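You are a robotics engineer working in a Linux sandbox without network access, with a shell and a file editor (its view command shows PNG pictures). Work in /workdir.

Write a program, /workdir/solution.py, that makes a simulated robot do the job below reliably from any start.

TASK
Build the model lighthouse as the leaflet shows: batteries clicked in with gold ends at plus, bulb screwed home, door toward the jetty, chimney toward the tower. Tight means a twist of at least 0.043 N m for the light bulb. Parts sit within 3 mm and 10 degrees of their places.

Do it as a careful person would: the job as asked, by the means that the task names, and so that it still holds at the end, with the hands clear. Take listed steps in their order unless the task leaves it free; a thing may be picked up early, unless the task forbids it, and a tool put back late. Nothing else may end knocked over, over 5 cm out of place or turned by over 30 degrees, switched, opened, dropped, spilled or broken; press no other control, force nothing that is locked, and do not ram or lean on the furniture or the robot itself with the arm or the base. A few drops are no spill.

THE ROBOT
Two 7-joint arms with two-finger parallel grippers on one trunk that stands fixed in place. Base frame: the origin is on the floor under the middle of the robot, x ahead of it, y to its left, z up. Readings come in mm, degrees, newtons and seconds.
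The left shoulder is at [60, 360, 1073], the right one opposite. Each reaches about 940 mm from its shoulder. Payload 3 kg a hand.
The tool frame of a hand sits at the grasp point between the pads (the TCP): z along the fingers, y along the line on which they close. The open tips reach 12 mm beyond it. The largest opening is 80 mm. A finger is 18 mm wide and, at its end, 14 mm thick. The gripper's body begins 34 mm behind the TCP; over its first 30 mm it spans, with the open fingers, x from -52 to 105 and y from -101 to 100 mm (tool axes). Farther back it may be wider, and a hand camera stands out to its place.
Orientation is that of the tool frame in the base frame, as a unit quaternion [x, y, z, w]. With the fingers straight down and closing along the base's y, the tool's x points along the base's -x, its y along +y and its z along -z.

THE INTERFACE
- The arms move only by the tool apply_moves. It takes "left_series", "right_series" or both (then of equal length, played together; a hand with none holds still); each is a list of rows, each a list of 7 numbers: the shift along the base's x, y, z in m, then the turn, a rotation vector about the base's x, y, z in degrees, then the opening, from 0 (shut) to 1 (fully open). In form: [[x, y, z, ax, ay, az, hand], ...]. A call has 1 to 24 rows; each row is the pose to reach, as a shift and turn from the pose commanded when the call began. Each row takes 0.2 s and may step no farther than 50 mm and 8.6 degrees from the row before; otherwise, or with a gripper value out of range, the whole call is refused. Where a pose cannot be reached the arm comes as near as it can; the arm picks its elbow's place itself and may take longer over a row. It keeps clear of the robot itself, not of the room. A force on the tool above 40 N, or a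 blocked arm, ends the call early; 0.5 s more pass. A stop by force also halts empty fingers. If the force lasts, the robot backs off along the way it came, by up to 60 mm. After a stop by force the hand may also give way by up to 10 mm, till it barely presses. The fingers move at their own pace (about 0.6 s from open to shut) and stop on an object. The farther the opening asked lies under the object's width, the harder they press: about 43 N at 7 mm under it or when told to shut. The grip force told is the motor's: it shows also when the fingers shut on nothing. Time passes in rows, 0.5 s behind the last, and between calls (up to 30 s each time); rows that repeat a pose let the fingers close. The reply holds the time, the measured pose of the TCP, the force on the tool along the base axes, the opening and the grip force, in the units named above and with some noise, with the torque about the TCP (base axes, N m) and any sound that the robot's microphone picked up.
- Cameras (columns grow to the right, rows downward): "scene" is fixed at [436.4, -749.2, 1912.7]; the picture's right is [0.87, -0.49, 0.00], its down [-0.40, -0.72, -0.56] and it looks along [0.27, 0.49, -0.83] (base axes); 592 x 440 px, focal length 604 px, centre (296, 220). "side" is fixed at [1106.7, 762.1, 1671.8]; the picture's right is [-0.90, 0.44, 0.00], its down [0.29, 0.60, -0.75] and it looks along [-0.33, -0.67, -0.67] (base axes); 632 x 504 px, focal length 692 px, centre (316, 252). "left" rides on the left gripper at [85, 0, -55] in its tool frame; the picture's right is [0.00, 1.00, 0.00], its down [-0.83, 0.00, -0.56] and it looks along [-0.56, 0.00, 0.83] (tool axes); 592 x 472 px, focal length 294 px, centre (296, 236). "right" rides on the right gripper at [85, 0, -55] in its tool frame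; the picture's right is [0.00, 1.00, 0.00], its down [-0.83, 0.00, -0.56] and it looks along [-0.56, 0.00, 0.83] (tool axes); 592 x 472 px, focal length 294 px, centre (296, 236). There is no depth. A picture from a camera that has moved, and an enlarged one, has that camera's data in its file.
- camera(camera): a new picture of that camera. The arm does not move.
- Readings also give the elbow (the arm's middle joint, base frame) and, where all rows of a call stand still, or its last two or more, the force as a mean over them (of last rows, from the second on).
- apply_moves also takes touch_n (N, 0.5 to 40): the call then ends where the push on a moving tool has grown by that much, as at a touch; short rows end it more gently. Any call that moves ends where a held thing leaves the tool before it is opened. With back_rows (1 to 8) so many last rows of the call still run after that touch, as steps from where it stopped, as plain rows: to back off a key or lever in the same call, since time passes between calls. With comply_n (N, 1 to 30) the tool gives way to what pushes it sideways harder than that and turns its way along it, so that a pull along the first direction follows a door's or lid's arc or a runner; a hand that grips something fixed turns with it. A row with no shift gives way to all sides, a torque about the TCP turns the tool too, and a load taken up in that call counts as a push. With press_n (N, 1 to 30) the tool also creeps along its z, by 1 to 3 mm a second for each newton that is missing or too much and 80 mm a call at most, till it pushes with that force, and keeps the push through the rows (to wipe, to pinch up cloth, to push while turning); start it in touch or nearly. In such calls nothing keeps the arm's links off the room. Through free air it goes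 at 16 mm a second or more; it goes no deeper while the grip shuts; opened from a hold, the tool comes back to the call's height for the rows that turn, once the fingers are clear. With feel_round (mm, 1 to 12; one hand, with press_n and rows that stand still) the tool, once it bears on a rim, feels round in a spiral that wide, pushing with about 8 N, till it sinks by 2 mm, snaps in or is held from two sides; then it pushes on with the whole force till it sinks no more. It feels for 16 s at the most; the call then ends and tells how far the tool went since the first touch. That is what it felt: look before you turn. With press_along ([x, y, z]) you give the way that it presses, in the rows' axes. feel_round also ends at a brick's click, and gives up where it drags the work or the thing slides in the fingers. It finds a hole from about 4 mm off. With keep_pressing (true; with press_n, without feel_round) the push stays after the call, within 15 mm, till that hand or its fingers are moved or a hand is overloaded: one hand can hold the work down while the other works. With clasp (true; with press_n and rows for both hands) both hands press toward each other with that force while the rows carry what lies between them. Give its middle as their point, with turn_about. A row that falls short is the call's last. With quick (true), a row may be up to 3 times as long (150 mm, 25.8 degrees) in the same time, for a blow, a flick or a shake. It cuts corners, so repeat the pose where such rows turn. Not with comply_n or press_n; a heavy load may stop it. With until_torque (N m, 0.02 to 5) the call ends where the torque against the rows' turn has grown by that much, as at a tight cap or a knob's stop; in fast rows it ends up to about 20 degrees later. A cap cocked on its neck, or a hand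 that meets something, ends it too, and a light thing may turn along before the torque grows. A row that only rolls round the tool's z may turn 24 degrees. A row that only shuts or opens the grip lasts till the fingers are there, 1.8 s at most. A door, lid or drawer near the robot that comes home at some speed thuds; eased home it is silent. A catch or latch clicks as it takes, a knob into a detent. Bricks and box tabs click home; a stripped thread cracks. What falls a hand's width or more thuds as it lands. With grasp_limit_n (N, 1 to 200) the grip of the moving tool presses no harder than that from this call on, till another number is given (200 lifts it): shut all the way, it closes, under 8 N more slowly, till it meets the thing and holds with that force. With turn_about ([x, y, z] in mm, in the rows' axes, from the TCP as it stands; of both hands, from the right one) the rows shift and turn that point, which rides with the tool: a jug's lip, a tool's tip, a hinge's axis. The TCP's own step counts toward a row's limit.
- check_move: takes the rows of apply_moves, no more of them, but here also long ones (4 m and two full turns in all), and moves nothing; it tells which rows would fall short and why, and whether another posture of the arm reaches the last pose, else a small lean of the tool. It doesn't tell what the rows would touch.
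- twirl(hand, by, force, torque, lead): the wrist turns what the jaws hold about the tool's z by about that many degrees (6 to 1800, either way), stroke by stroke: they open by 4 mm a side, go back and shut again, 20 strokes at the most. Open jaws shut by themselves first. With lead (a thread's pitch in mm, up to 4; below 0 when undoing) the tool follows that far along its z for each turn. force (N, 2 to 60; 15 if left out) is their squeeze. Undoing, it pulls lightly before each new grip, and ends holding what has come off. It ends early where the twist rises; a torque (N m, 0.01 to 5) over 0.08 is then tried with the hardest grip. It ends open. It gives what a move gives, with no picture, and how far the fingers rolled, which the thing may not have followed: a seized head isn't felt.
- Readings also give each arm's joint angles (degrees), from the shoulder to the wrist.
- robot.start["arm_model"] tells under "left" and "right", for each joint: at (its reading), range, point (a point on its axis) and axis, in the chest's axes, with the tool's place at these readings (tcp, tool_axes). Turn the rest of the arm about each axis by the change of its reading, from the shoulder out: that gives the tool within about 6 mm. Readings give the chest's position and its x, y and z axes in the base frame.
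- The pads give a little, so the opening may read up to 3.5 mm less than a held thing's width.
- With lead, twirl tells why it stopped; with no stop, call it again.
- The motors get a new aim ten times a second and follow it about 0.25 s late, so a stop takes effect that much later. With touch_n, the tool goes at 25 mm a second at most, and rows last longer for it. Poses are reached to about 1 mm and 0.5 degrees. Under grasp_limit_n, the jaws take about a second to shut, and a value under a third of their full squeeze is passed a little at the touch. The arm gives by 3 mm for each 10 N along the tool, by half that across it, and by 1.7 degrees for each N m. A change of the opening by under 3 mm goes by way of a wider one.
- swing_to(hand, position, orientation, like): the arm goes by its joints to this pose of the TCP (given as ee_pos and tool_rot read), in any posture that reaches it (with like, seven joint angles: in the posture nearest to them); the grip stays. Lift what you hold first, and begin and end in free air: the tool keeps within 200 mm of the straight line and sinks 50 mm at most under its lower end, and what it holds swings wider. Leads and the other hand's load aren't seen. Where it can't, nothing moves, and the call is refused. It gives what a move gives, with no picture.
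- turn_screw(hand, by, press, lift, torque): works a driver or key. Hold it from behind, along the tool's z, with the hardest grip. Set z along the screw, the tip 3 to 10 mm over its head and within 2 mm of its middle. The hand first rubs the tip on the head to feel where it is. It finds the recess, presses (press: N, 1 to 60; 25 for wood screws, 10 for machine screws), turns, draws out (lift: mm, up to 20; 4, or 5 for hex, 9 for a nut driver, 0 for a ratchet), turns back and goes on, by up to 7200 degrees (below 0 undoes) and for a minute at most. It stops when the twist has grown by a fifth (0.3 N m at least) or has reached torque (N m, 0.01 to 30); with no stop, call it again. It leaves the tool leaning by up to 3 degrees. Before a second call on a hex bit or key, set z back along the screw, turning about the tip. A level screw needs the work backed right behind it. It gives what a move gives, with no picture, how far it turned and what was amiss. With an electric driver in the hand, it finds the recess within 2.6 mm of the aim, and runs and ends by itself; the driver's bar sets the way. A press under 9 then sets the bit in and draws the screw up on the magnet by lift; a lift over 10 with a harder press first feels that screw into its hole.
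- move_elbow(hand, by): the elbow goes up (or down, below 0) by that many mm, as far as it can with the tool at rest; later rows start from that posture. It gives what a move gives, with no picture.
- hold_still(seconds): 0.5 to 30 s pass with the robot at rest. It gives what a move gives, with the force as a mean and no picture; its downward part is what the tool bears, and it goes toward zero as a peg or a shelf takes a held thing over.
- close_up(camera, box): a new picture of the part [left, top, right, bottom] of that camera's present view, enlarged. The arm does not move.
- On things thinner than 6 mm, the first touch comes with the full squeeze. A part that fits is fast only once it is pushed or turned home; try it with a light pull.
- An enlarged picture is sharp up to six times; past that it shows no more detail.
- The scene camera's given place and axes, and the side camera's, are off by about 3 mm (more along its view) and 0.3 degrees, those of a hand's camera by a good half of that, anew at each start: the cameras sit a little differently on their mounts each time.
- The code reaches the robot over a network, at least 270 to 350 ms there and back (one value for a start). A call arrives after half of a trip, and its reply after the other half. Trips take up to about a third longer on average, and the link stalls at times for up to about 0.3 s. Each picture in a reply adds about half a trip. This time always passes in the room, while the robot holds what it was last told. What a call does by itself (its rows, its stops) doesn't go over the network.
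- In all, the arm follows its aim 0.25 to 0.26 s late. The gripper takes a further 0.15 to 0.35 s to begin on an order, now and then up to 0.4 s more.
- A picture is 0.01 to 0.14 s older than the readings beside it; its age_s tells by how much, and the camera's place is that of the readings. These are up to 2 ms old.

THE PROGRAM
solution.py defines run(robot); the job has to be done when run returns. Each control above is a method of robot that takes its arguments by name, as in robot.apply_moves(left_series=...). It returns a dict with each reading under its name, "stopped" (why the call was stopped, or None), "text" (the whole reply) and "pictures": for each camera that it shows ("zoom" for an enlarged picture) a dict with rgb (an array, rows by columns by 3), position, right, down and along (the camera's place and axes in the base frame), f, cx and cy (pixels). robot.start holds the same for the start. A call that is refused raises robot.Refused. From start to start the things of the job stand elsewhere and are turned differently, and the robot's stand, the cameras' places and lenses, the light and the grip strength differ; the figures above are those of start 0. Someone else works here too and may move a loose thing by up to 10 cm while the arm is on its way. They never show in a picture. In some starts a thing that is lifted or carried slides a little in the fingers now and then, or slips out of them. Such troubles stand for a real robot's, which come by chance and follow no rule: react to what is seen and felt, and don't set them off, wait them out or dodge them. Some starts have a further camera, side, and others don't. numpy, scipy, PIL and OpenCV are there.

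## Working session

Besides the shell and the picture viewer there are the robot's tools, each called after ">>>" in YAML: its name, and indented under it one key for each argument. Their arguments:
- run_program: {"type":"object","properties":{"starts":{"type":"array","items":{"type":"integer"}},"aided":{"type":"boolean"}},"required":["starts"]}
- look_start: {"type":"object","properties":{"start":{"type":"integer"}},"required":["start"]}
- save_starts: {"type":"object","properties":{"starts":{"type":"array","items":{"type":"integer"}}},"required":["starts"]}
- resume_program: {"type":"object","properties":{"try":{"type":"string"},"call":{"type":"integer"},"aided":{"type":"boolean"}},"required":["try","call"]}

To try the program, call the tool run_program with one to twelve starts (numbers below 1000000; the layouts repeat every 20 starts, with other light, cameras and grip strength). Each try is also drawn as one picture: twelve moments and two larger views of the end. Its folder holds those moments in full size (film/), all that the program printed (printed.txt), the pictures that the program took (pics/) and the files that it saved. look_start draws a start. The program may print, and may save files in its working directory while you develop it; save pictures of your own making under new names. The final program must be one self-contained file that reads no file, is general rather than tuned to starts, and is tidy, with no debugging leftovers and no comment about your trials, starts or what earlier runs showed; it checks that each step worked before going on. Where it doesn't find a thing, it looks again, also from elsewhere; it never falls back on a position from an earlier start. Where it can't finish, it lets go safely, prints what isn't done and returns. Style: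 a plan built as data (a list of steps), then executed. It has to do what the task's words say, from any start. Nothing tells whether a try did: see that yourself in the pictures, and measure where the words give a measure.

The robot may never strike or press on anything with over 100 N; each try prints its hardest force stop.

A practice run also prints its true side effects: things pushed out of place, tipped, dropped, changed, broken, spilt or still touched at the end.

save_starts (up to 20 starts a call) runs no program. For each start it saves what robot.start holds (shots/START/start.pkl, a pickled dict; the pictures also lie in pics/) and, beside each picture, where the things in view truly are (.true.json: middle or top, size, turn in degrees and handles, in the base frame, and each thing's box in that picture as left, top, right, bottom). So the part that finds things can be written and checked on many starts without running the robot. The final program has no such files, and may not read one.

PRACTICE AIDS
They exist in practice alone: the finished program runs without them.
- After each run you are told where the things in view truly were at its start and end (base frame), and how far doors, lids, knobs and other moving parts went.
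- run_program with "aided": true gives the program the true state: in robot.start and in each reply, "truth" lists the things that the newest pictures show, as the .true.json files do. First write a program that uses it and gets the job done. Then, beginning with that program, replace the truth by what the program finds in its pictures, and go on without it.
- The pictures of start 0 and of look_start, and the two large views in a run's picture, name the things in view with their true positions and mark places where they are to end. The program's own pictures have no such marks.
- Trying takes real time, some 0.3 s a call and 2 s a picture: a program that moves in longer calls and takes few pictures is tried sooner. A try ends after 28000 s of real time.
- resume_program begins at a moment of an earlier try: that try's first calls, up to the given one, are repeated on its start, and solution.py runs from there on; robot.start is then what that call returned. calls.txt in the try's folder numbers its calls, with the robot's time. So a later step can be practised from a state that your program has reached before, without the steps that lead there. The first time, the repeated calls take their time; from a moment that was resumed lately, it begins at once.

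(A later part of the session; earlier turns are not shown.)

>>> run_program:
  starts: [6000,6101,6202,6303,6404,6505,6606,6707,6808,6909,7010,7111]
  aided: false

```text
start 6000: the program ran to its end; ended at 1178 s after 474 calls; force stops 0; side effects: none; picture: runs/038_start6000/film.png
truly, at the start (base frame, mm): cottage middle [845.0, -290.0, 764.0], turned -90.0 degrees; cottage roof middle [755.0, -292.0, 768.0], turned -90.0 degrees; chimney middle [687.0, -355.0, 761.0], turned -90.0 degrees; jetty middle [683.0, -280.0, 754.0], turned -90.0 degrees; widest tower drum middle [850.0, 95.0, 760.0], turned -90.0 degrees; wide tower drum middle [760.0, 30.0, 760.0], turned -90.0 degrees; middling tower drum middle [825.0, 170.0, 760.0], turned -90.0 degrees; narrow tower drum middle [760.0, 108.0, 760.0], turned -90.0 degrees; narrowest tower drum middle [747.0, 175.0, 760.0], turned -90.0 degrees; gallery middle [850.0, 8.0, 755.0], turned -90.0 degrees; lantern middle [840.0, -390.0, 765.0], turned -90.0 degrees; lantern dome middle [765.0, -392.0, 766.0], turned -90.0 degrees; battery middle [690.0, 130.0, 756.0], turned -90.0 degrees; battery middle [690.0, 40.0, 756.0], turned -90.0 degrees; light bulb middle [695.0, -415.0, 766.0], turned -90.0 degrees; orange t-shirt middle [717.0, 315.0, 765.0]
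truly, at the end (base frame, mm): cottage middle [759.0, -163.0, 788.0], turned -91.0 degrees; cottage roof middle [760.0, -163.0, 818.0], turned -91.0 degrees; chimney middle [760.0, -145.0, 841.0], turned -90.0 degrees; jetty middle [691.0, -155.0, 763.0], turned -90.0 degrees; widest tower drum middle [761.0, -69.0, 784.0], turned -80.0 degrees; wide tower drum middle [760.0, -69.0, 808.0], turned -80.0 degrees; middling tower drum middle [760.0, -69.0, 832.0], turned -101.0 degrees; narrow tower drum middle [760.0, -69.0, 856.0], turned -171.0 degrees; narrowest tower drum middle [760.0, -68.0, 879.0], turned 158.0 degrees; gallery middle [760.0, -69.0, 899.0], turned -74.0 degrees; lantern middle [760.0, -69.0, 916.0], turned -91.0 degrees; lantern dome middle [759.0, -69.0, 945.0], turned 10.0 degrees; battery middle [772.0, -163.0, 782.0], turned -90.0 degrees; battery middle [748.0, -163.0, 782.0], turned -91.0 degrees; light bulb middle [760.0, -69.0, 909.0], turned 42.0 degrees; teal t-shirt middle [698.0, -555.0, 762.0]
middling drum, attempt 1: it isn't where it should be
The lighthouse is built.

start 6101: the program ran to its end; ended at 1840 s after 736 calls; force stops 0; side effects: none; picture: runs/038_start6101/film.png
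truly, at the start (base frame, mm): cottage middle [845.0, -290.0, 764.0], turned -90.0 degrees; cottage roof middle [755.0, -292.0, 768.0], turned -90.0 degrees; chimney middle [687.0, -355.0, 761.0], turned -90.0 degrees; jetty middle [683.0, -280.0, 754.0], turned -90.0 degrees; widest tower drum middle [850.0, 95.0, 760.0], turned -90.0 degrees; wide tower drum middle [760.0, 30.0, 760.0], turned -90.0 degrees; middling tower drum middle [825.0, 170.0, 760.0], turned -90.0 degrees; narrow tower drum middle [760.0, 108.0, 760.0], turned -90.0 degrees; narrowest tower drum middle [747.0, 175.0, 760.0], turned -90.0 degrees; gallery middle [850.0, 8.0, 755.0], turned -90.0 degrees; lantern middle [840.0, -390.0, 765.0], turned -90.0 degrees; lantern dome middle [765.0, -392.0, 766.0], turned -90.0 degrees; battery middle [690.0, 130.0, 756.0], turned -90.0 degrees; battery middle [690.0, 40.0, 756.0], turned -90.0 degrees; light bulb middle [695.0, -415.0, 766.0], turned -90.0 degrees; orange t-shirt middle [717.0, 315.0, 765.0]
truly, at the end (base frame, mm): cottage middle [760.0, -163.0, 788.0], turned -90.0 degrees; cottage roof middle [759.0, -163.0, 818.0], turned -90.0 degrees; chimney middle [759.0, -145.0, 841.0], turned -90.0 degrees; jetty middle [691.0, -155.0, 763.0], turned -90.0 degrees; widest tower drum middle [760.0, -69.0, 784.0], turned -99.0 degrees; wide tower drum middle [761.0, -69.0, 808.0], turned -80.0 degrees; middling tower drum middle [760.0, -69.0, 832.0], turned -78.0 degrees; narrow tower drum middle [760.0, -68.0, 856.0], turned -172.0 degrees; narrowest tower drum middle [760.0, -69.0, 879.0], turned 159.0 degrees; gallery middle [761.0, -69.0, 899.0], turned -91.0 degrees; lantern middle [760.0, -69.0, 916.0], turned -90.0 degrees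; lantern dome middle [759.0, -68.0, 945.0], turned 10.0 degrees; battery middle [747.0, -163.0, 782.0], turned -90.0 degrees; battery middle [771.0, -163.0, 782.0], turned -91.0 degrees; light bulb middle [760.0, -69.0, 909.0], turned 43.0 degrees; teal t-shirt middle [698.0, -555.0, 762.0]
battery, attempt 1: the right arm stopped: stopped in row 20 (right hand): the held thing left the tool; the commanded pose is now the measured one
battery, attempt 1: no hand can take it from where it lies to its seat
battery, attempt 2: no hand can take it from where it lies to its seat
battery, attempt 3: the right arm stopped: stopped in row 22 (right hand): the held thing left the tool; the commanded pose is now the measured one
widest drum, attempt 1: the left arm stopped: stopped in row 11 (left hand): the held thing left the tool; the commanded pose is now the measured one
middling drum, attempt 1: it isn't where it should be
gallery, attempt 1: the left arm stopped: stopped in row 16 (left hand): the held thing left the tool; the commanded pose is now the measured one
The lighthouse is built.

start 6202: the program ran to its end; ended at 1114 s after 446 calls; force stops 0; side effects: none; picture: runs/038_start6202/film.png
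truly, at the start (base frame, mm): cottage middle [845.0, -290.0, 764.0], turned -90.0 degrees; cottage roof middle [755.0, -292.0, 768.0], turned -90.0 degrees; chimney middle [687.0, -355.0, 761.0], turned -90.0 degrees; jetty middle [683.0, -280.0, 754.0], turned -90.0 degrees; widest tower drum middle [850.0, 95.0, 760.0], turned -90.0 degrees; wide tower drum middle [760.0, 30.0, 760.0], turned -90.0 degrees; middling tower drum middle [825.0, 170.0, 760.0], turned -90.0 degrees; narrow tower drum middle [760.0, 108.0, 760.0], turned -90.0 degrees; narrowest tower drum middle [747.0, 175.0, 760.0], turned -90.0 degrees; gallery middle [850.0, 8.0, 755.0], turned -90.0 degrees; lantern middle [840.0, -390.0, 765.0], turned -90.0 degrees; lantern dome middle [765.0, -392.0, 766.0], turned -90.0 degrees; battery middle [690.0, 130.0, 756.0], turned -90.0 degrees; battery middle [690.0, 40.0, 756.0], turned -90.0 degrees; light bulb middle [695.0, -415.0, 766.0], turned -90.0 degrees; orange t-shirt middle [717.0, 315.0, 765.0]
truly, at the end (base frame, mm): cottage middle [760.0, -162.0, 788.0], turned -91.0 degrees; cottage roof middle [759.0, -163.0, 818.0], turned -90.0 degrees; chimney middle [759.0, -145.0, 841.0], turned -90.0 degrees; jetty middle [690.0, -155.0, 763.0], turned -90.0 degrees; widest tower drum middle [760.0, -69.0, 784.0], turned -80.0 degrees; wide tower drum middle [760.0, -69.0, 808.0], turned -70.0 degrees; middling tower drum middle [761.0, -69.0, 832.0], turned -141.0 degrees; narrow tower drum middle [761.0, -69.0, 856.0], turned -161.0 degrees; narrowest tower drum middle [760.0, -69.0, 879.0], turned 158.0 degrees; gallery middle [760.0, -69.0, 899.0], turned -65.0 degrees; lantern middle [760.0, -68.0, 916.0], turned -91.0 degrees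; lantern dome middle [759.0, -67.0, 945.0], turned 10.0 degrees; battery middle [772.0, -163.0, 782.0], turned -90.0 degrees; battery middle [748.0, -162.0, 782.0], turned -90.0 degrees; light bulb middle [760.0, -68.0, 909.0], turned 43.0 degrees; teal t-shirt middle [698.0, -555.0, 762.0]
The lighthouse is built.

start 6303: the program ran to its end; ended at 1256 s after 500 calls; force stops 0; side effects: none; picture: runs/038_start6303/film.png
truly, at the start (base frame, mm): cottage middle [845.0, -290.0, 764.0], turned -90.0 degrees; cottage roof middle [755.0, -292.0, 768.0], turned -90.0 degrees; chimney middle [687.0, -355.0, 761.0], turned -90.0 degrees; jetty middle [683.0, -280.0, 754.0], turned -90.0 degrees; widest tower drum middle [850.0, 95.0, 760.0], turned -90.0 degrees; wide tower drum middle [760.0, 30.0, 760.0], turned -90.0 degrees; middling tower drum middle [825.0, 170.0, 760.0], turned -90.0 degrees; narrow tower drum middle [760.0, 108.0, 760.0], turned -90.0 degrees; narrowest tower drum middle [747.0, 175.0, 760.0], turned -90.0 degrees; gallery middle [850.0, 8.0, 755.0], turned -90.0 degrees; lantern middle [840.0, -390.0, 765.0], turned -90.0 degrees; lantern dome middle [765.0, -392.0, 766.0], turned -90.0 degrees; battery middle [690.0, 130.0, 756.0], turned -90.0 degrees; battery middle [690.0, 40.0, 756.0], turned -90.0 degrees; light bulb middle [695.0, -415.0, 766.0], turned -90.0 degrees; model island middle [740.0, -120.0, 825.0], turned -90.0 degrees
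truly, at the end (base frame, mm): cottage middle [760.0, -162.0, 788.0], turned -90.0 degrees; cottage roof middle [760.0, -162.0, 818.0], turned -90.0 degrees; chimney middle [759.0, -144.0, 841.0], turned 0.0 degrees; jetty middle [691.0, -155.0, 763.0], turned -90.0 degrees; widest tower drum middle [760.0, -68.0, 784.0], turned -79.0 degrees; wide tower drum middle [760.0, -68.0, 808.0], turned -79.0 degrees; middling tower drum middle [759.0, -68.0, 832.0], turned -131.0 degrees; narrow tower drum middle [760.0, -68.0, 856.0], turned 162.0 degrees; narrowest tower drum middle [760.0, -68.0, 879.0], turned 134.0 degrees; gallery middle [760.0, -68.0, 899.0], turned -91.0 degrees; lantern middle [760.0, -69.0, 916.0], turned -95.0 degrees; lantern dome middle [759.0, -68.0, 945.0], turned 10.0 degrees; battery middle [748.0, -162.0, 782.0], turned -90.0 degrees; light bulb middle [760.0, -68.0, 909.0], turned 43.0 degrees; teal t-shirt middle [698.0, -555.0, 762.0]; orange t-shirt middle [717.0, 315.0, 765.0]
battery, attempt 1: the right arm stopped: stopped in row 9 (right hand): the held thing left the tool; the commanded pose is now the measured one
roof, attempt 1: the right arm stopped: stopped in row 8 (right hand): the held thing left the tool; the commanded pose is now the measured one
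middling drum, attempt 1: the left arm stopped: stopped in row 22 (left hand): the held thing left the tool; the commanded pose is now the measured one
The lighthouse is built.

start 6404: the program ran to its end; ended at 1289 s after 521 calls; force stops 0; side effects: none; picture: runs/038_start6404/film.png
truly, at the start (base frame, mm): cottage middle [845.0, -290.0, 764.0], turned -90.0 degrees; cottage roof middle [755.0, -292.0, 768.0], turned -90.0 degrees; chimney middle [687.0, -355.0, 761.0], turned -90.0 degrees; jetty middle [683.0, -280.0, 754.0], turned -90.0 degrees; widest tower drum middle [850.0, 95.0, 760.0], turned -90.0 degrees; wide tower drum middle [760.0, 30.0, 760.0], turned -90.0 degrees; middling tower drum middle [825.0, 170.0, 760.0], turned -90.0 degrees; narrow tower drum middle [760.0, 108.0, 760.0], turned -90.0 degrees; narrowest tower drum middle [747.0, 175.0, 760.0], turned -90.0 degrees; gallery middle [850.0, 8.0, 755.0], turned -90.0 degrees; lantern middle [840.0, -390.0, 765.0], turned -90.0 degrees; lantern dome middle [765.0, -392.0, 766.0], turned -90.0 degrees; battery middle [690.0, 130.0, 756.0], turned -90.0 degrees; battery middle [690.0, 40.0, 756.0], turned -90.0 degrees; light bulb middle [695.0, -415.0, 766.0], turned -90.0 degrees; orange t-shirt middle [717.0, 315.0, 765.0]
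truly, at the end (base frame, mm): cottage middle [760.0, -162.0, 788.0], turned -91.0 degrees; cottage roof middle [760.0, -162.0, 818.0], turned -90.0 degrees; chimney middle [760.0, -145.0, 841.0], turned -89.0 degrees; jetty middle [691.0, -155.0, 763.0], turned -90.0 degrees; widest tower drum middle [760.0, -69.0, 784.0], turned -76.0 degrees; wide tower drum middle [760.0, -69.0, 808.0], turned -70.0 degrees; middling tower drum middle [760.0, -69.0, 832.0], turned -141.0 degrees; narrow tower drum middle [760.0, -69.0, 856.0], turned -171.0 degrees; narrowest tower drum middle [760.0, -69.0, 879.0], turned 129.0 degrees; gallery middle [760.0, -68.0, 899.0], turned -164.0 degrees; lantern middle [759.0, -68.0, 916.0], turned -90.0 degrees; lantern dome middle [759.0, -68.0, 945.0], turned 0.0 degrees; battery middle [772.0, -163.0, 782.0], turned -90.0 degrees; battery middle [748.0, -163.0, 782.0], turned -91.0 degrees; light bulb middle [760.0, -69.0, 909.0], turned 42.0 degrees; teal t-shirt middle [698.0, -555.0, 762.0]
narrowest drum, attempt 1: the left arm stopped: stopped in row 22 (left hand): the held thing left the tool; the commanded pose is now the measured one
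gallery, attempt 1: the left arm stopped: stopped in row 3 (left hand): the held thing left the tool; the commanded pose is now the measured one
The lighthouse is built.

start 6505: the program ran to its end; ended at 1096 s after 452 calls; force stops 0; side effects: none; picture: runs/038_start6505/film.png
truly, at the start (base frame, mm): cottage middle [845.0, -290.0, 764.0], turned -90.0 degrees; cottage roof middle [755.0, -292.0, 768.0], turned -90.0 degrees; chimney middle [687.0, -355.0, 761.0], turned -90.0 degrees; jetty middle [683.0, -280.0, 754.0], turned -90.0 degrees; widest tower drum middle [850.0, 95.0, 760.0], turned -90.0 degrees; wide tower drum middle [760.0, 30.0, 760.0], turned -90.0 degrees; middling tower drum middle [825.0, 170.0, 760.0], turned -90.0 degrees; narrow tower drum middle [760.0, 108.0, 760.0], turned -90.0 degrees; narrowest tower drum middle [747.0, 175.0, 760.0], turned -90.0 degrees; gallery middle [850.0, 8.0, 755.0], turned -90.0 degrees; lantern middle [840.0, -390.0, 765.0], turned -90.0 degrees; lantern dome middle [765.0, -392.0, 766.0], turned -90.0 degrees; battery middle [690.0, 130.0, 756.0], turned -90.0 degrees; battery middle [690.0, 40.0, 756.0], turned -90.0 degrees; light bulb middle [695.0, -415.0, 766.0], turned -90.0 degrees; orange t-shirt middle [717.0, 315.0, 765.0]
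truly, at the end (base frame, mm): cottage middle [760.0, -163.0, 788.0], turned -90.0 degrees; cottage roof middle [760.0, -163.0, 818.0], turned -90.0 degrees; chimney middle [761.0, -145.0, 841.0], turned -90.0 degrees; jetty middle [691.0, -156.0, 763.0], turned -90.0 degrees; widest tower drum middle [761.0, -69.0, 784.0], turned -80.0 degrees; wide tower drum middle [761.0, -69.0, 808.0], turned -80.0 degrees; middling tower drum middle [760.0, -69.0, 832.0], turned -140.0 degrees; narrow tower drum middle [760.0, -69.0, 856.0], turned -171.0 degrees; narrowest tower drum middle [761.0, -69.0, 879.0], turned 159.0 degrees; gallery middle [761.0, -69.0, 899.0], turned -78.0 degrees; lantern middle [760.0, -68.0, 916.0], turned -20.0 degrees; lantern dome middle [760.0, -68.0, 945.0], turned 10.0 degrees; battery middle [772.0, -163.0, 782.0], turned -90.0 degrees; battery middle [748.0, -163.0, 782.0], turned -90.0 degrees; light bulb middle [760.0, -69.0, 909.0], turned 43.0 degrees; teal t-shirt middle [698.0, -555.0, 762.0]
The lighthouse is built.

start 6606: the program ran to its end; ended at 1171 s after 480 calls; force stops 0; side effects: none; picture: runs/038_start6606/film.png
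truly, at the start (base frame, mm): cottage middle [845.0, -290.0, 764.0], turned -90.0 degrees; cottage roof middle [755.0, -292.0, 768.0], turned -90.0 degrees; chimney middle [687.0, -355.0, 761.0], turned -90.0 degrees; jetty middle [683.0, -280.0, 754.0], turned -90.0 degrees; widest tower drum middle [850.0, 95.0, 760.0], turned -90.0 degrees; wide tower drum middle [760.0, 30.0, 760.0], turned -90.0 degrees; middling tower drum middle [825.0, 170.0, 760.0], turned -90.0 degrees; narrow tower drum middle [760.0, 108.0, 760.0], turned -90.0 degrees; narrowest tower drum middle [747.0, 175.0, 760.0], turned -90.0 degrees; gallery middle [850.0, 8.0, 755.0], turned -90.0 degrees; lantern middle [840.0, -390.0, 765.0], turned -90.0 degrees; lantern dome middle [765.0, -392.0, 766.0], turned -90.0 degrees; battery middle [690.0, 130.0, 756.0], turned -90.0 degrees; battery middle [690.0, 40.0, 756.0], turned -90.0 degrees; light bulb middle [695.0, -415.0, 766.0], turned -90.0 degrees; orange t-shirt middle [717.0, 315.0, 765.0]
truly, at the end (base frame, mm): cottage middle [760.0, -162.0, 788.0], turned -90.0 degrees; cottage roof middle [759.0, -163.0, 818.0], turned -90.0 degrees; chimney middle [760.0, -145.0, 841.0], turned -90.0 degrees; jetty middle [690.0, -155.0, 763.0], turned -90.0 degrees; widest tower drum middle [759.0, -68.0, 784.0], turned -80.0 degrees; wide tower drum middle [760.0, -69.0, 808.0], turned -70.0 degrees; middling tower drum middle [760.0, -69.0, 832.0], turned -140.0 degrees; narrow tower drum middle [760.0, -69.0, 856.0], turned -170.0 degrees; narrowest tower drum middle [760.0, -68.0, 879.0], turned 159.0 degrees; gallery middle [760.0, -68.0, 899.0], turned -76.0 degrees; lantern middle [760.0, -68.0, 916.0], turned -91.0 degrees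; lantern dome middle [759.0, -67.0, 945.0], turned 10.0 degrees; battery middle [772.0, -163.0, 782.0], turned -90.0 degrees; battery middle [748.0, -162.0, 782.0], turned -90.0 degrees; light bulb middle [760.0, -68.0, 909.0], turned 43.0 degrees; teal t-shirt middle [698.0, -555.0, 762.0]
chimney, attempt 1: it isn't where it should be
The lighthouse is built.

start 6707: the program ran to its end; ended at 1124 s after 462 calls; force stops 0; side effects: none; picture: runs/038_start6707/film.png
truly, at the start (base frame, mm): cottage middle [845.0, -290.0, 764.0], turned -90.0 degrees; cottage roof middle [755.0, -292.0, 768.0], turned -90.0 degrees; chimney middle [687.0, -355.0, 761.0], turned -90.0 degrees; jetty middle [683.0, -280.0, 754.0], turned -90.0 degrees; widest tower drum middle [850.0, 95.0, 760.0], turned -90.0 degrees; wide tower drum middle [760.0, 30.0, 760.0], turned -90.0 degrees; middling tower drum middle [825.0, 170.0, 760.0], turned -90.0 degrees; narrow tower drum middle [760.0, 108.0, 760.0], turned -90.0 degrees; narrowest tower drum middle [747.0, 175.0, 760.0], turned -90.0 degrees; gallery middle [850.0, 8.0, 755.0], turned -90.0 degrees; lantern middle [840.0, -390.0, 765.0], turned -90.0 degrees; lantern dome middle [765.0, -392.0, 766.0], turned -90.0 degrees; battery middle [690.0, 130.0, 756.0], turned -90.0 degrees; battery middle [690.0, 40.0, 756.0], turned -90.0 degrees; light bulb middle [695.0, -415.0, 766.0], turned -90.0 degrees; model island middle [740.0, -120.0, 825.0], turned -90.0 degrees
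truly, at the end (base frame, mm): cottage middle [761.0, -162.0, 788.0], turned -90.0 degrees; cottage roof middle [761.0, -162.0, 818.0], turned -91.0 degrees; chimney middle [762.0, -144.0, 841.0], turned -91.0 degrees; jetty middle [691.0, -155.0, 763.0], turned -90.0 degrees; widest tower drum middle [761.0, -69.0, 784.0], turned -77.0 degrees; wide tower drum middle [761.0, -68.0, 808.0], turned -80.0 degrees; middling tower drum middle [761.0, -68.0, 832.0], turned -140.0 degrees; narrow tower drum middle [761.0, -68.0, 856.0], turned -169.0 degrees; narrowest tower drum middle [760.0, -68.0, 879.0], turned 160.0 degrees; gallery middle [760.0, -69.0, 899.0], turned -75.0 degrees; lantern middle [760.0, -68.0, 916.0], turned -19.0 degrees; lantern dome middle [760.0, -68.0, 945.0], turned 20.0 degrees; battery middle [772.0, -163.0, 782.0], turned -90.0 degrees; battery middle [748.0, -162.0, 782.0], turned -91.0 degrees; light bulb middle [760.0, -68.0, 909.0], turned 42.0 degrees; teal t-shirt middle [698.0, -555.0, 762.0]
The lighthouse is built.

start 6808: the program ran to its end; ended at 1526 s after 597 calls; force stops 0; side effects: none; picture: runs/038_start6808/film.png
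truly, at the start (base frame, mm): cottage middle [845.0, -290.0, 764.0], turned -90.0 degrees; cottage roof middle [755.0, -292.0, 768.0], turned -90.0 degrees; chimney middle [687.0, -355.0, 761.0], turned -90.0 degrees; jetty middle [683.0, -280.0, 754.0], turned -90.0 degrees; widest tower drum middle [850.0, 95.0, 760.0], turned -90.0 degrees; wide tower drum middle [760.0, 30.0, 760.0], turned -90.0 degrees; middling tower drum middle [825.0, 170.0, 760.0], turned -90.0 degrees; narrow tower drum middle [760.0, 108.0, 760.0], turned -90.0 degrees; narrowest tower drum middle [747.0, 175.0, 760.0], turned -90.0 degrees; gallery middle [850.0, 8.0, 755.0], turned -90.0 degrees; lantern middle [840.0, -390.0, 765.0], turned -90.0 degrees; lantern dome middle [765.0, -392.0, 766.0], turned -90.0 degrees; battery middle [690.0, 130.0, 756.0], turned -90.0 degrees; battery middle [690.0, 40.0, 756.0], turned -90.0 degrees; light bulb middle [695.0, -415.0, 766.0], turned -90.0 degrees; orange t-shirt middle [717.0, 315.0, 765.0]
truly, at the end (base frame, mm): cottage middle [760.0, -163.0, 788.0], turned -91.0 degrees; cottage roof middle [760.0, -164.0, 818.0], turned -91.0 degrees; chimney middle [760.0, -146.0, 841.0], turned -90.0 degrees; jetty middle [690.0, -155.0, 763.0], turned -90.0 degrees; widest tower drum middle [761.0, -68.0, 784.0], turned -80.0 degrees; wide tower drum middle [761.0, -68.0, 808.0], turned -80.0 degrees; middling tower drum middle [760.0, -68.0, 832.0], turned -140.0 degrees; narrow tower drum middle [760.0, -68.0, 856.0], turned -172.0 degrees; narrowest tower drum middle [760.0, -69.0, 879.0], turned 169.0 degrees; gallery middle [761.0, -68.0, 899.0], turned -77.0 degrees; lantern middle [760.0, -68.0, 916.0], turned -20.0 degrees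; lantern dome middle [759.0, -68.0, 945.0], turned -5.0 degrees; battery middle [771.0, -163.0, 782.0], turned -91.0 degrees; battery middle [747.0, -163.0, 782.0], turned -91.0 degrees; light bulb middle [760.0, -69.0, 909.0], turned 43.0 degrees; teal t-shirt middle [698.0, -555.0, 762.0]
battery, attempt 1: the right arm stopped: stopped in row 12 (right hand): the held thing left the tool; the commanded pose is now the measured one
battery, attempt 2: the right arm stopped: stopped in row 9 (right hand): the held thing left the tool; the commanded pose is now the measured one
jetty, attempt 1: the right arm stopped: stopped in row 7 (right hand): the held thing left the tool; the commanded pose is now the measured one
dome, attempt 1: the right arm stopped: stopped in row 8 (right hand): the held thing left the tool; the commanded pose is now the measured one
The lighthouse is built.

start 6909: the program ran to its end; ended at 1108 s after 456 calls; force stops 0; side effects: none; picture: runs/038_start6909/film.png
truly, at the start (base frame, mm): cottage middle [845.0, -290.0, 764.0], turned -90.0 degrees; cottage roof middle [755.0, -292.0, 768.0], turned -90.0 degrees; chimney middle [687.0, -355.0, 761.0], turned -90.0 degrees; jetty middle [683.0, -280.0, 754.0], turned -90.0 degrees; widest tower drum middle [850.0, 95.0, 760.0], turned -90.0 degrees; wide tower drum middle [760.0, 30.0, 760.0], turned -90.0 degrees; middling tower drum middle [825.0, 170.0, 760.0], turned -90.0 degrees; narrow tower drum middle [760.0, 108.0, 760.0], turned -90.0 degrees; narrowest tower drum middle [747.0, 175.0, 760.0], turned -90.0 degrees; gallery middle [850.0, 8.0, 755.0], turned -90.0 degrees; lantern middle [840.0, -390.0, 765.0], turned -90.0 degrees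; lantern dome middle [765.0, -392.0, 766.0], turned -90.0 degrees; battery middle [690.0, 130.0, 756.0], turned -90.0 degrees; battery middle [690.0, 40.0, 756.0], turned -90.0 degrees; light bulb middle [695.0, -415.0, 766.0], turned -90.0 degrees; orange t-shirt middle [717.0, 315.0, 765.0]
truly, at the end (base frame, mm): cottage middle [759.0, -163.0, 788.0], turned -91.0 degrees; cottage roof middle [759.0, -163.0, 818.0], turned -91.0 degrees; chimney middle [759.0, -145.0, 841.0], turned -91.0 degrees; jetty middle [690.0, -155.0, 763.0], turned -91.0 degrees; widest tower drum middle [760.0, -68.0, 784.0], turned -80.0 degrees; wide tower drum middle [760.0, -69.0, 808.0], turned -80.0 degrees; middling tower drum middle [760.0, -68.0, 832.0], turned -141.0 degrees; narrow tower drum middle [760.0, -69.0, 856.0], turned -161.0 degrees; narrowest tower drum middle [760.0, -69.0, 879.0], turned 159.0 degrees; gallery middle [760.0, -68.0, 899.0], turned -85.0 degrees; lantern middle [760.0, -68.0, 916.0], turned -20.0 degrees; lantern dome middle [759.0, -68.0, 945.0], turned 10.0 degrees; battery middle [771.0, -163.0, 782.0], turned -90.0 degrees; battery middle [747.0, -162.0, 782.0], turned -90.0 degrees; light bulb middle [760.0, -68.0, 909.0], turned 42.0 degrees; teal t-shirt middle [698.0, -555.0, 762.0]
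The lighthouse is built.

start 7010: the program ran to its end; ended at 1222 s after 488 calls; force stops 0; side effects: none; picture: runs/038_start7010/film.png
truly, at the start (base frame, mm): cottage middle [845.0, -290.0, 764.0], turned -90.0 degrees; cottage roof middle [755.0, -292.0, 768.0], turned -90.0 degrees; chimney middle [687.0, -355.0, 761.0], turned -90.0 degrees; jetty middle [683.0, -280.0, 754.0], turned -90.0 degrees; widest tower drum middle [850.0, 95.0, 760.0], turned -90.0 degrees; wide tower drum middle [760.0, 30.0, 760.0], turned -90.0 degrees; middling tower drum middle [825.0, 170.0, 760.0], turned -90.0 degrees; narrow tower drum middle [760.0, 108.0, 760.0], turned -90.0 degrees; narrowest tower drum middle [747.0, 175.0, 760.0], turned -90.0 degrees; gallery middle [850.0, 8.0, 755.0], turned -90.0 degrees; lantern middle [840.0, -390.0, 765.0], turned -90.0 degrees; lantern dome middle [765.0, -392.0, 766.0], turned -90.0 degrees; battery middle [690.0, 130.0, 756.0], turned -90.0 degrees; battery middle [690.0, 40.0, 756.0], turned -90.0 degrees; light bulb middle [695.0, -415.0, 766.0], turned -90.0 degrees; model island middle [740.0, -120.0, 825.0], turned -90.0 degrees
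truly, at the end (base frame, mm): cottage middle [760.0, -162.0, 788.0], turned -90.0 degrees; cottage roof middle [760.0, -162.0, 818.0], turned -90.0 degrees; chimney middle [760.0, -144.0, 841.0], turned -90.0 degrees; jetty middle [690.0, -155.0, 763.0], turned -90.0 degrees; widest tower drum middle [760.0, -68.0, 784.0], turned -80.0 degrees; wide tower drum middle [760.0, -68.0, 808.0], turned -80.0 degrees; middling tower drum middle [759.0, -68.0, 832.0], turned -140.0 degrees; narrow tower drum middle [759.0, -68.0, 856.0], turned -170.0 degrees; narrowest tower drum middle [759.0, -68.0, 879.0], turned 160.0 degrees; gallery middle [759.0, -69.0, 899.0], turned -74.0 degrees; lantern middle [760.0, -69.0, 916.0], turned -20.0 degrees; lantern dome middle [760.0, -68.0, 945.0], turned 10.0 degrees; battery middle [772.0, -162.0, 782.0], turned -90.0 degrees; battery middle [747.0, -162.0, 782.0], turned -90.0 degrees; light bulb middle [759.0, -68.0, 909.0], turned 43.0 degrees; teal t-shirt middle [698.0, -555.0, 762.0]
cottage, attempt 1: the right arm stopped: stopped in row 7 (right hand): the held thing left the tool; the commanded pose is now the measured one
The lighthouse is built.

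start 7111: the program ran to its end; ended at 1280 s after 515 calls; force stops 0; side effects: none; picture: runs/038_start7111/film.png
truly, at the start (base frame, mm): cottage middle [845.0, -290.0, 764.0], turned -90.0 degrees; cottage roof middle [755.0, -292.0, 768.0], turned -90.0 degrees; chimney middle [687.0, -355.0, 761.0], turned -90.0 degrees; jetty middle [683.0, -280.0, 754.0], turned -90.0 degrees; widest tower drum middle [850.0, 95.0, 760.0], turned -90.0 degrees; wide tower drum middle [760.0, 30.0, 760.0], turned -90.0 degrees; middling tower drum middle [825.0, 170.0, 760.0], turned -90.0 degrees; narrow tower drum middle [760.0, 108.0, 760.0], turned -90.0 degrees; narrowest tower drum middle [747.0, 175.0, 760.0], turned -90.0 degrees; gallery middle [850.0, 8.0, 755.0], turned -90.0 degrees; lantern middle [840.0, -390.0, 765.0], turned -90.0 degrees; lantern dome middle [765.0, -392.0, 766.0], turned -90.0 degrees; battery middle [690.0, 130.0, 756.0], turned -90.0 degrees; battery middle [690.0, 40.0, 756.0], turned -90.0 degrees; light bulb middle [695.0, -415.0, 766.0], turned -90.0 degrees; orange t-shirt middle [717.0, 315.0, 765.0]
truly, at the end (base frame, mm): cottage middle [759.0, -163.0, 788.0], turned -90.0 degrees; cottage roof middle [759.0, -163.0, 818.0], turned -90.0 degrees; chimney middle [759.0, -145.0, 841.0], turned -90.0 degrees; jetty middle [690.0, -155.0, 763.0], turned -90.0 degrees; widest tower drum middle [759.0, -69.0, 784.0], turned -80.0 degrees; wide tower drum middle [760.0, -69.0, 808.0], turned -81.0 degrees; middling tower drum middle [760.0, -69.0, 832.0], turned -141.0 degrees; narrow tower drum middle [760.0, -69.0, 856.0], turned -171.0 degrees; narrowest tower drum middle [761.0, -69.0,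 879.0], turned 159.0 degrees; gallery middle [760.0, -69.0, 899.0], turned -86.0 degrees; lantern middle [760.0, -68.0, 916.0], turned -20.0 degrees; lantern dome middle [759.0, -68.0, 945.0], turned 10.0 degrees; battery middle [747.0, -163.0, 782.0], turned -90.0 degrees; battery middle [771.0, -163.0, 782.0], turned -91.0 degrees; light bulb middle [760.0, -69.0, 909.0], turned 43.0 degrees; teal t-shirt middle [698.0, -555.0, 762.0]
battery, attempt 1: the right arm stopped: stopped in row 12 (right hand): the held thing left the tool; the commanded pose is now the measured one
The lighthouse is built.
```

```bash
cd /workdir && ls runs/038_start6303 runs/038_start6303/film && ls runs/038_start6303/pics | wc -l && grep -n -i -E "click|thud|crack" runs/038_start6303/calls.txt | head -30; head -20 runs/038_start6303/calls.txt
```

```text
runs/038_start6303:
calls.txt
film
film.png
pics
printed.txt
solution.py

runs/038_start6303/film:
00_0s.png
01_36s.png
02_91s.png
03_135s.png
04_197s.png
05_284s.png
06_358s.png
07_505s.png
08_698s.png
09_880s.png
10_1076s.png
11_1256s.png
364
1 3.6 s apply_moves
2 5.1 s swing_to
3 10.3 s apply_moves
4 12.1 s apply_moves
5 12.4 s camera
6 14.0 s close_up
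7 19.7 s apply_moves
8 25.1 s apply_moves
9 27.1 s apply_moves
10 27.4 s close_up
11 30.0 s apply_moves
12 30.3 s close_up
13 35.3 s apply_moves
14 35.6 s close_up
15 40.6 s apply_moves
16 40.9 s close_up
17 45.1 s apply_moves
18 45.4 s close_up
19 50.9 s apply_moves
20 53.7 s apply_moves
```

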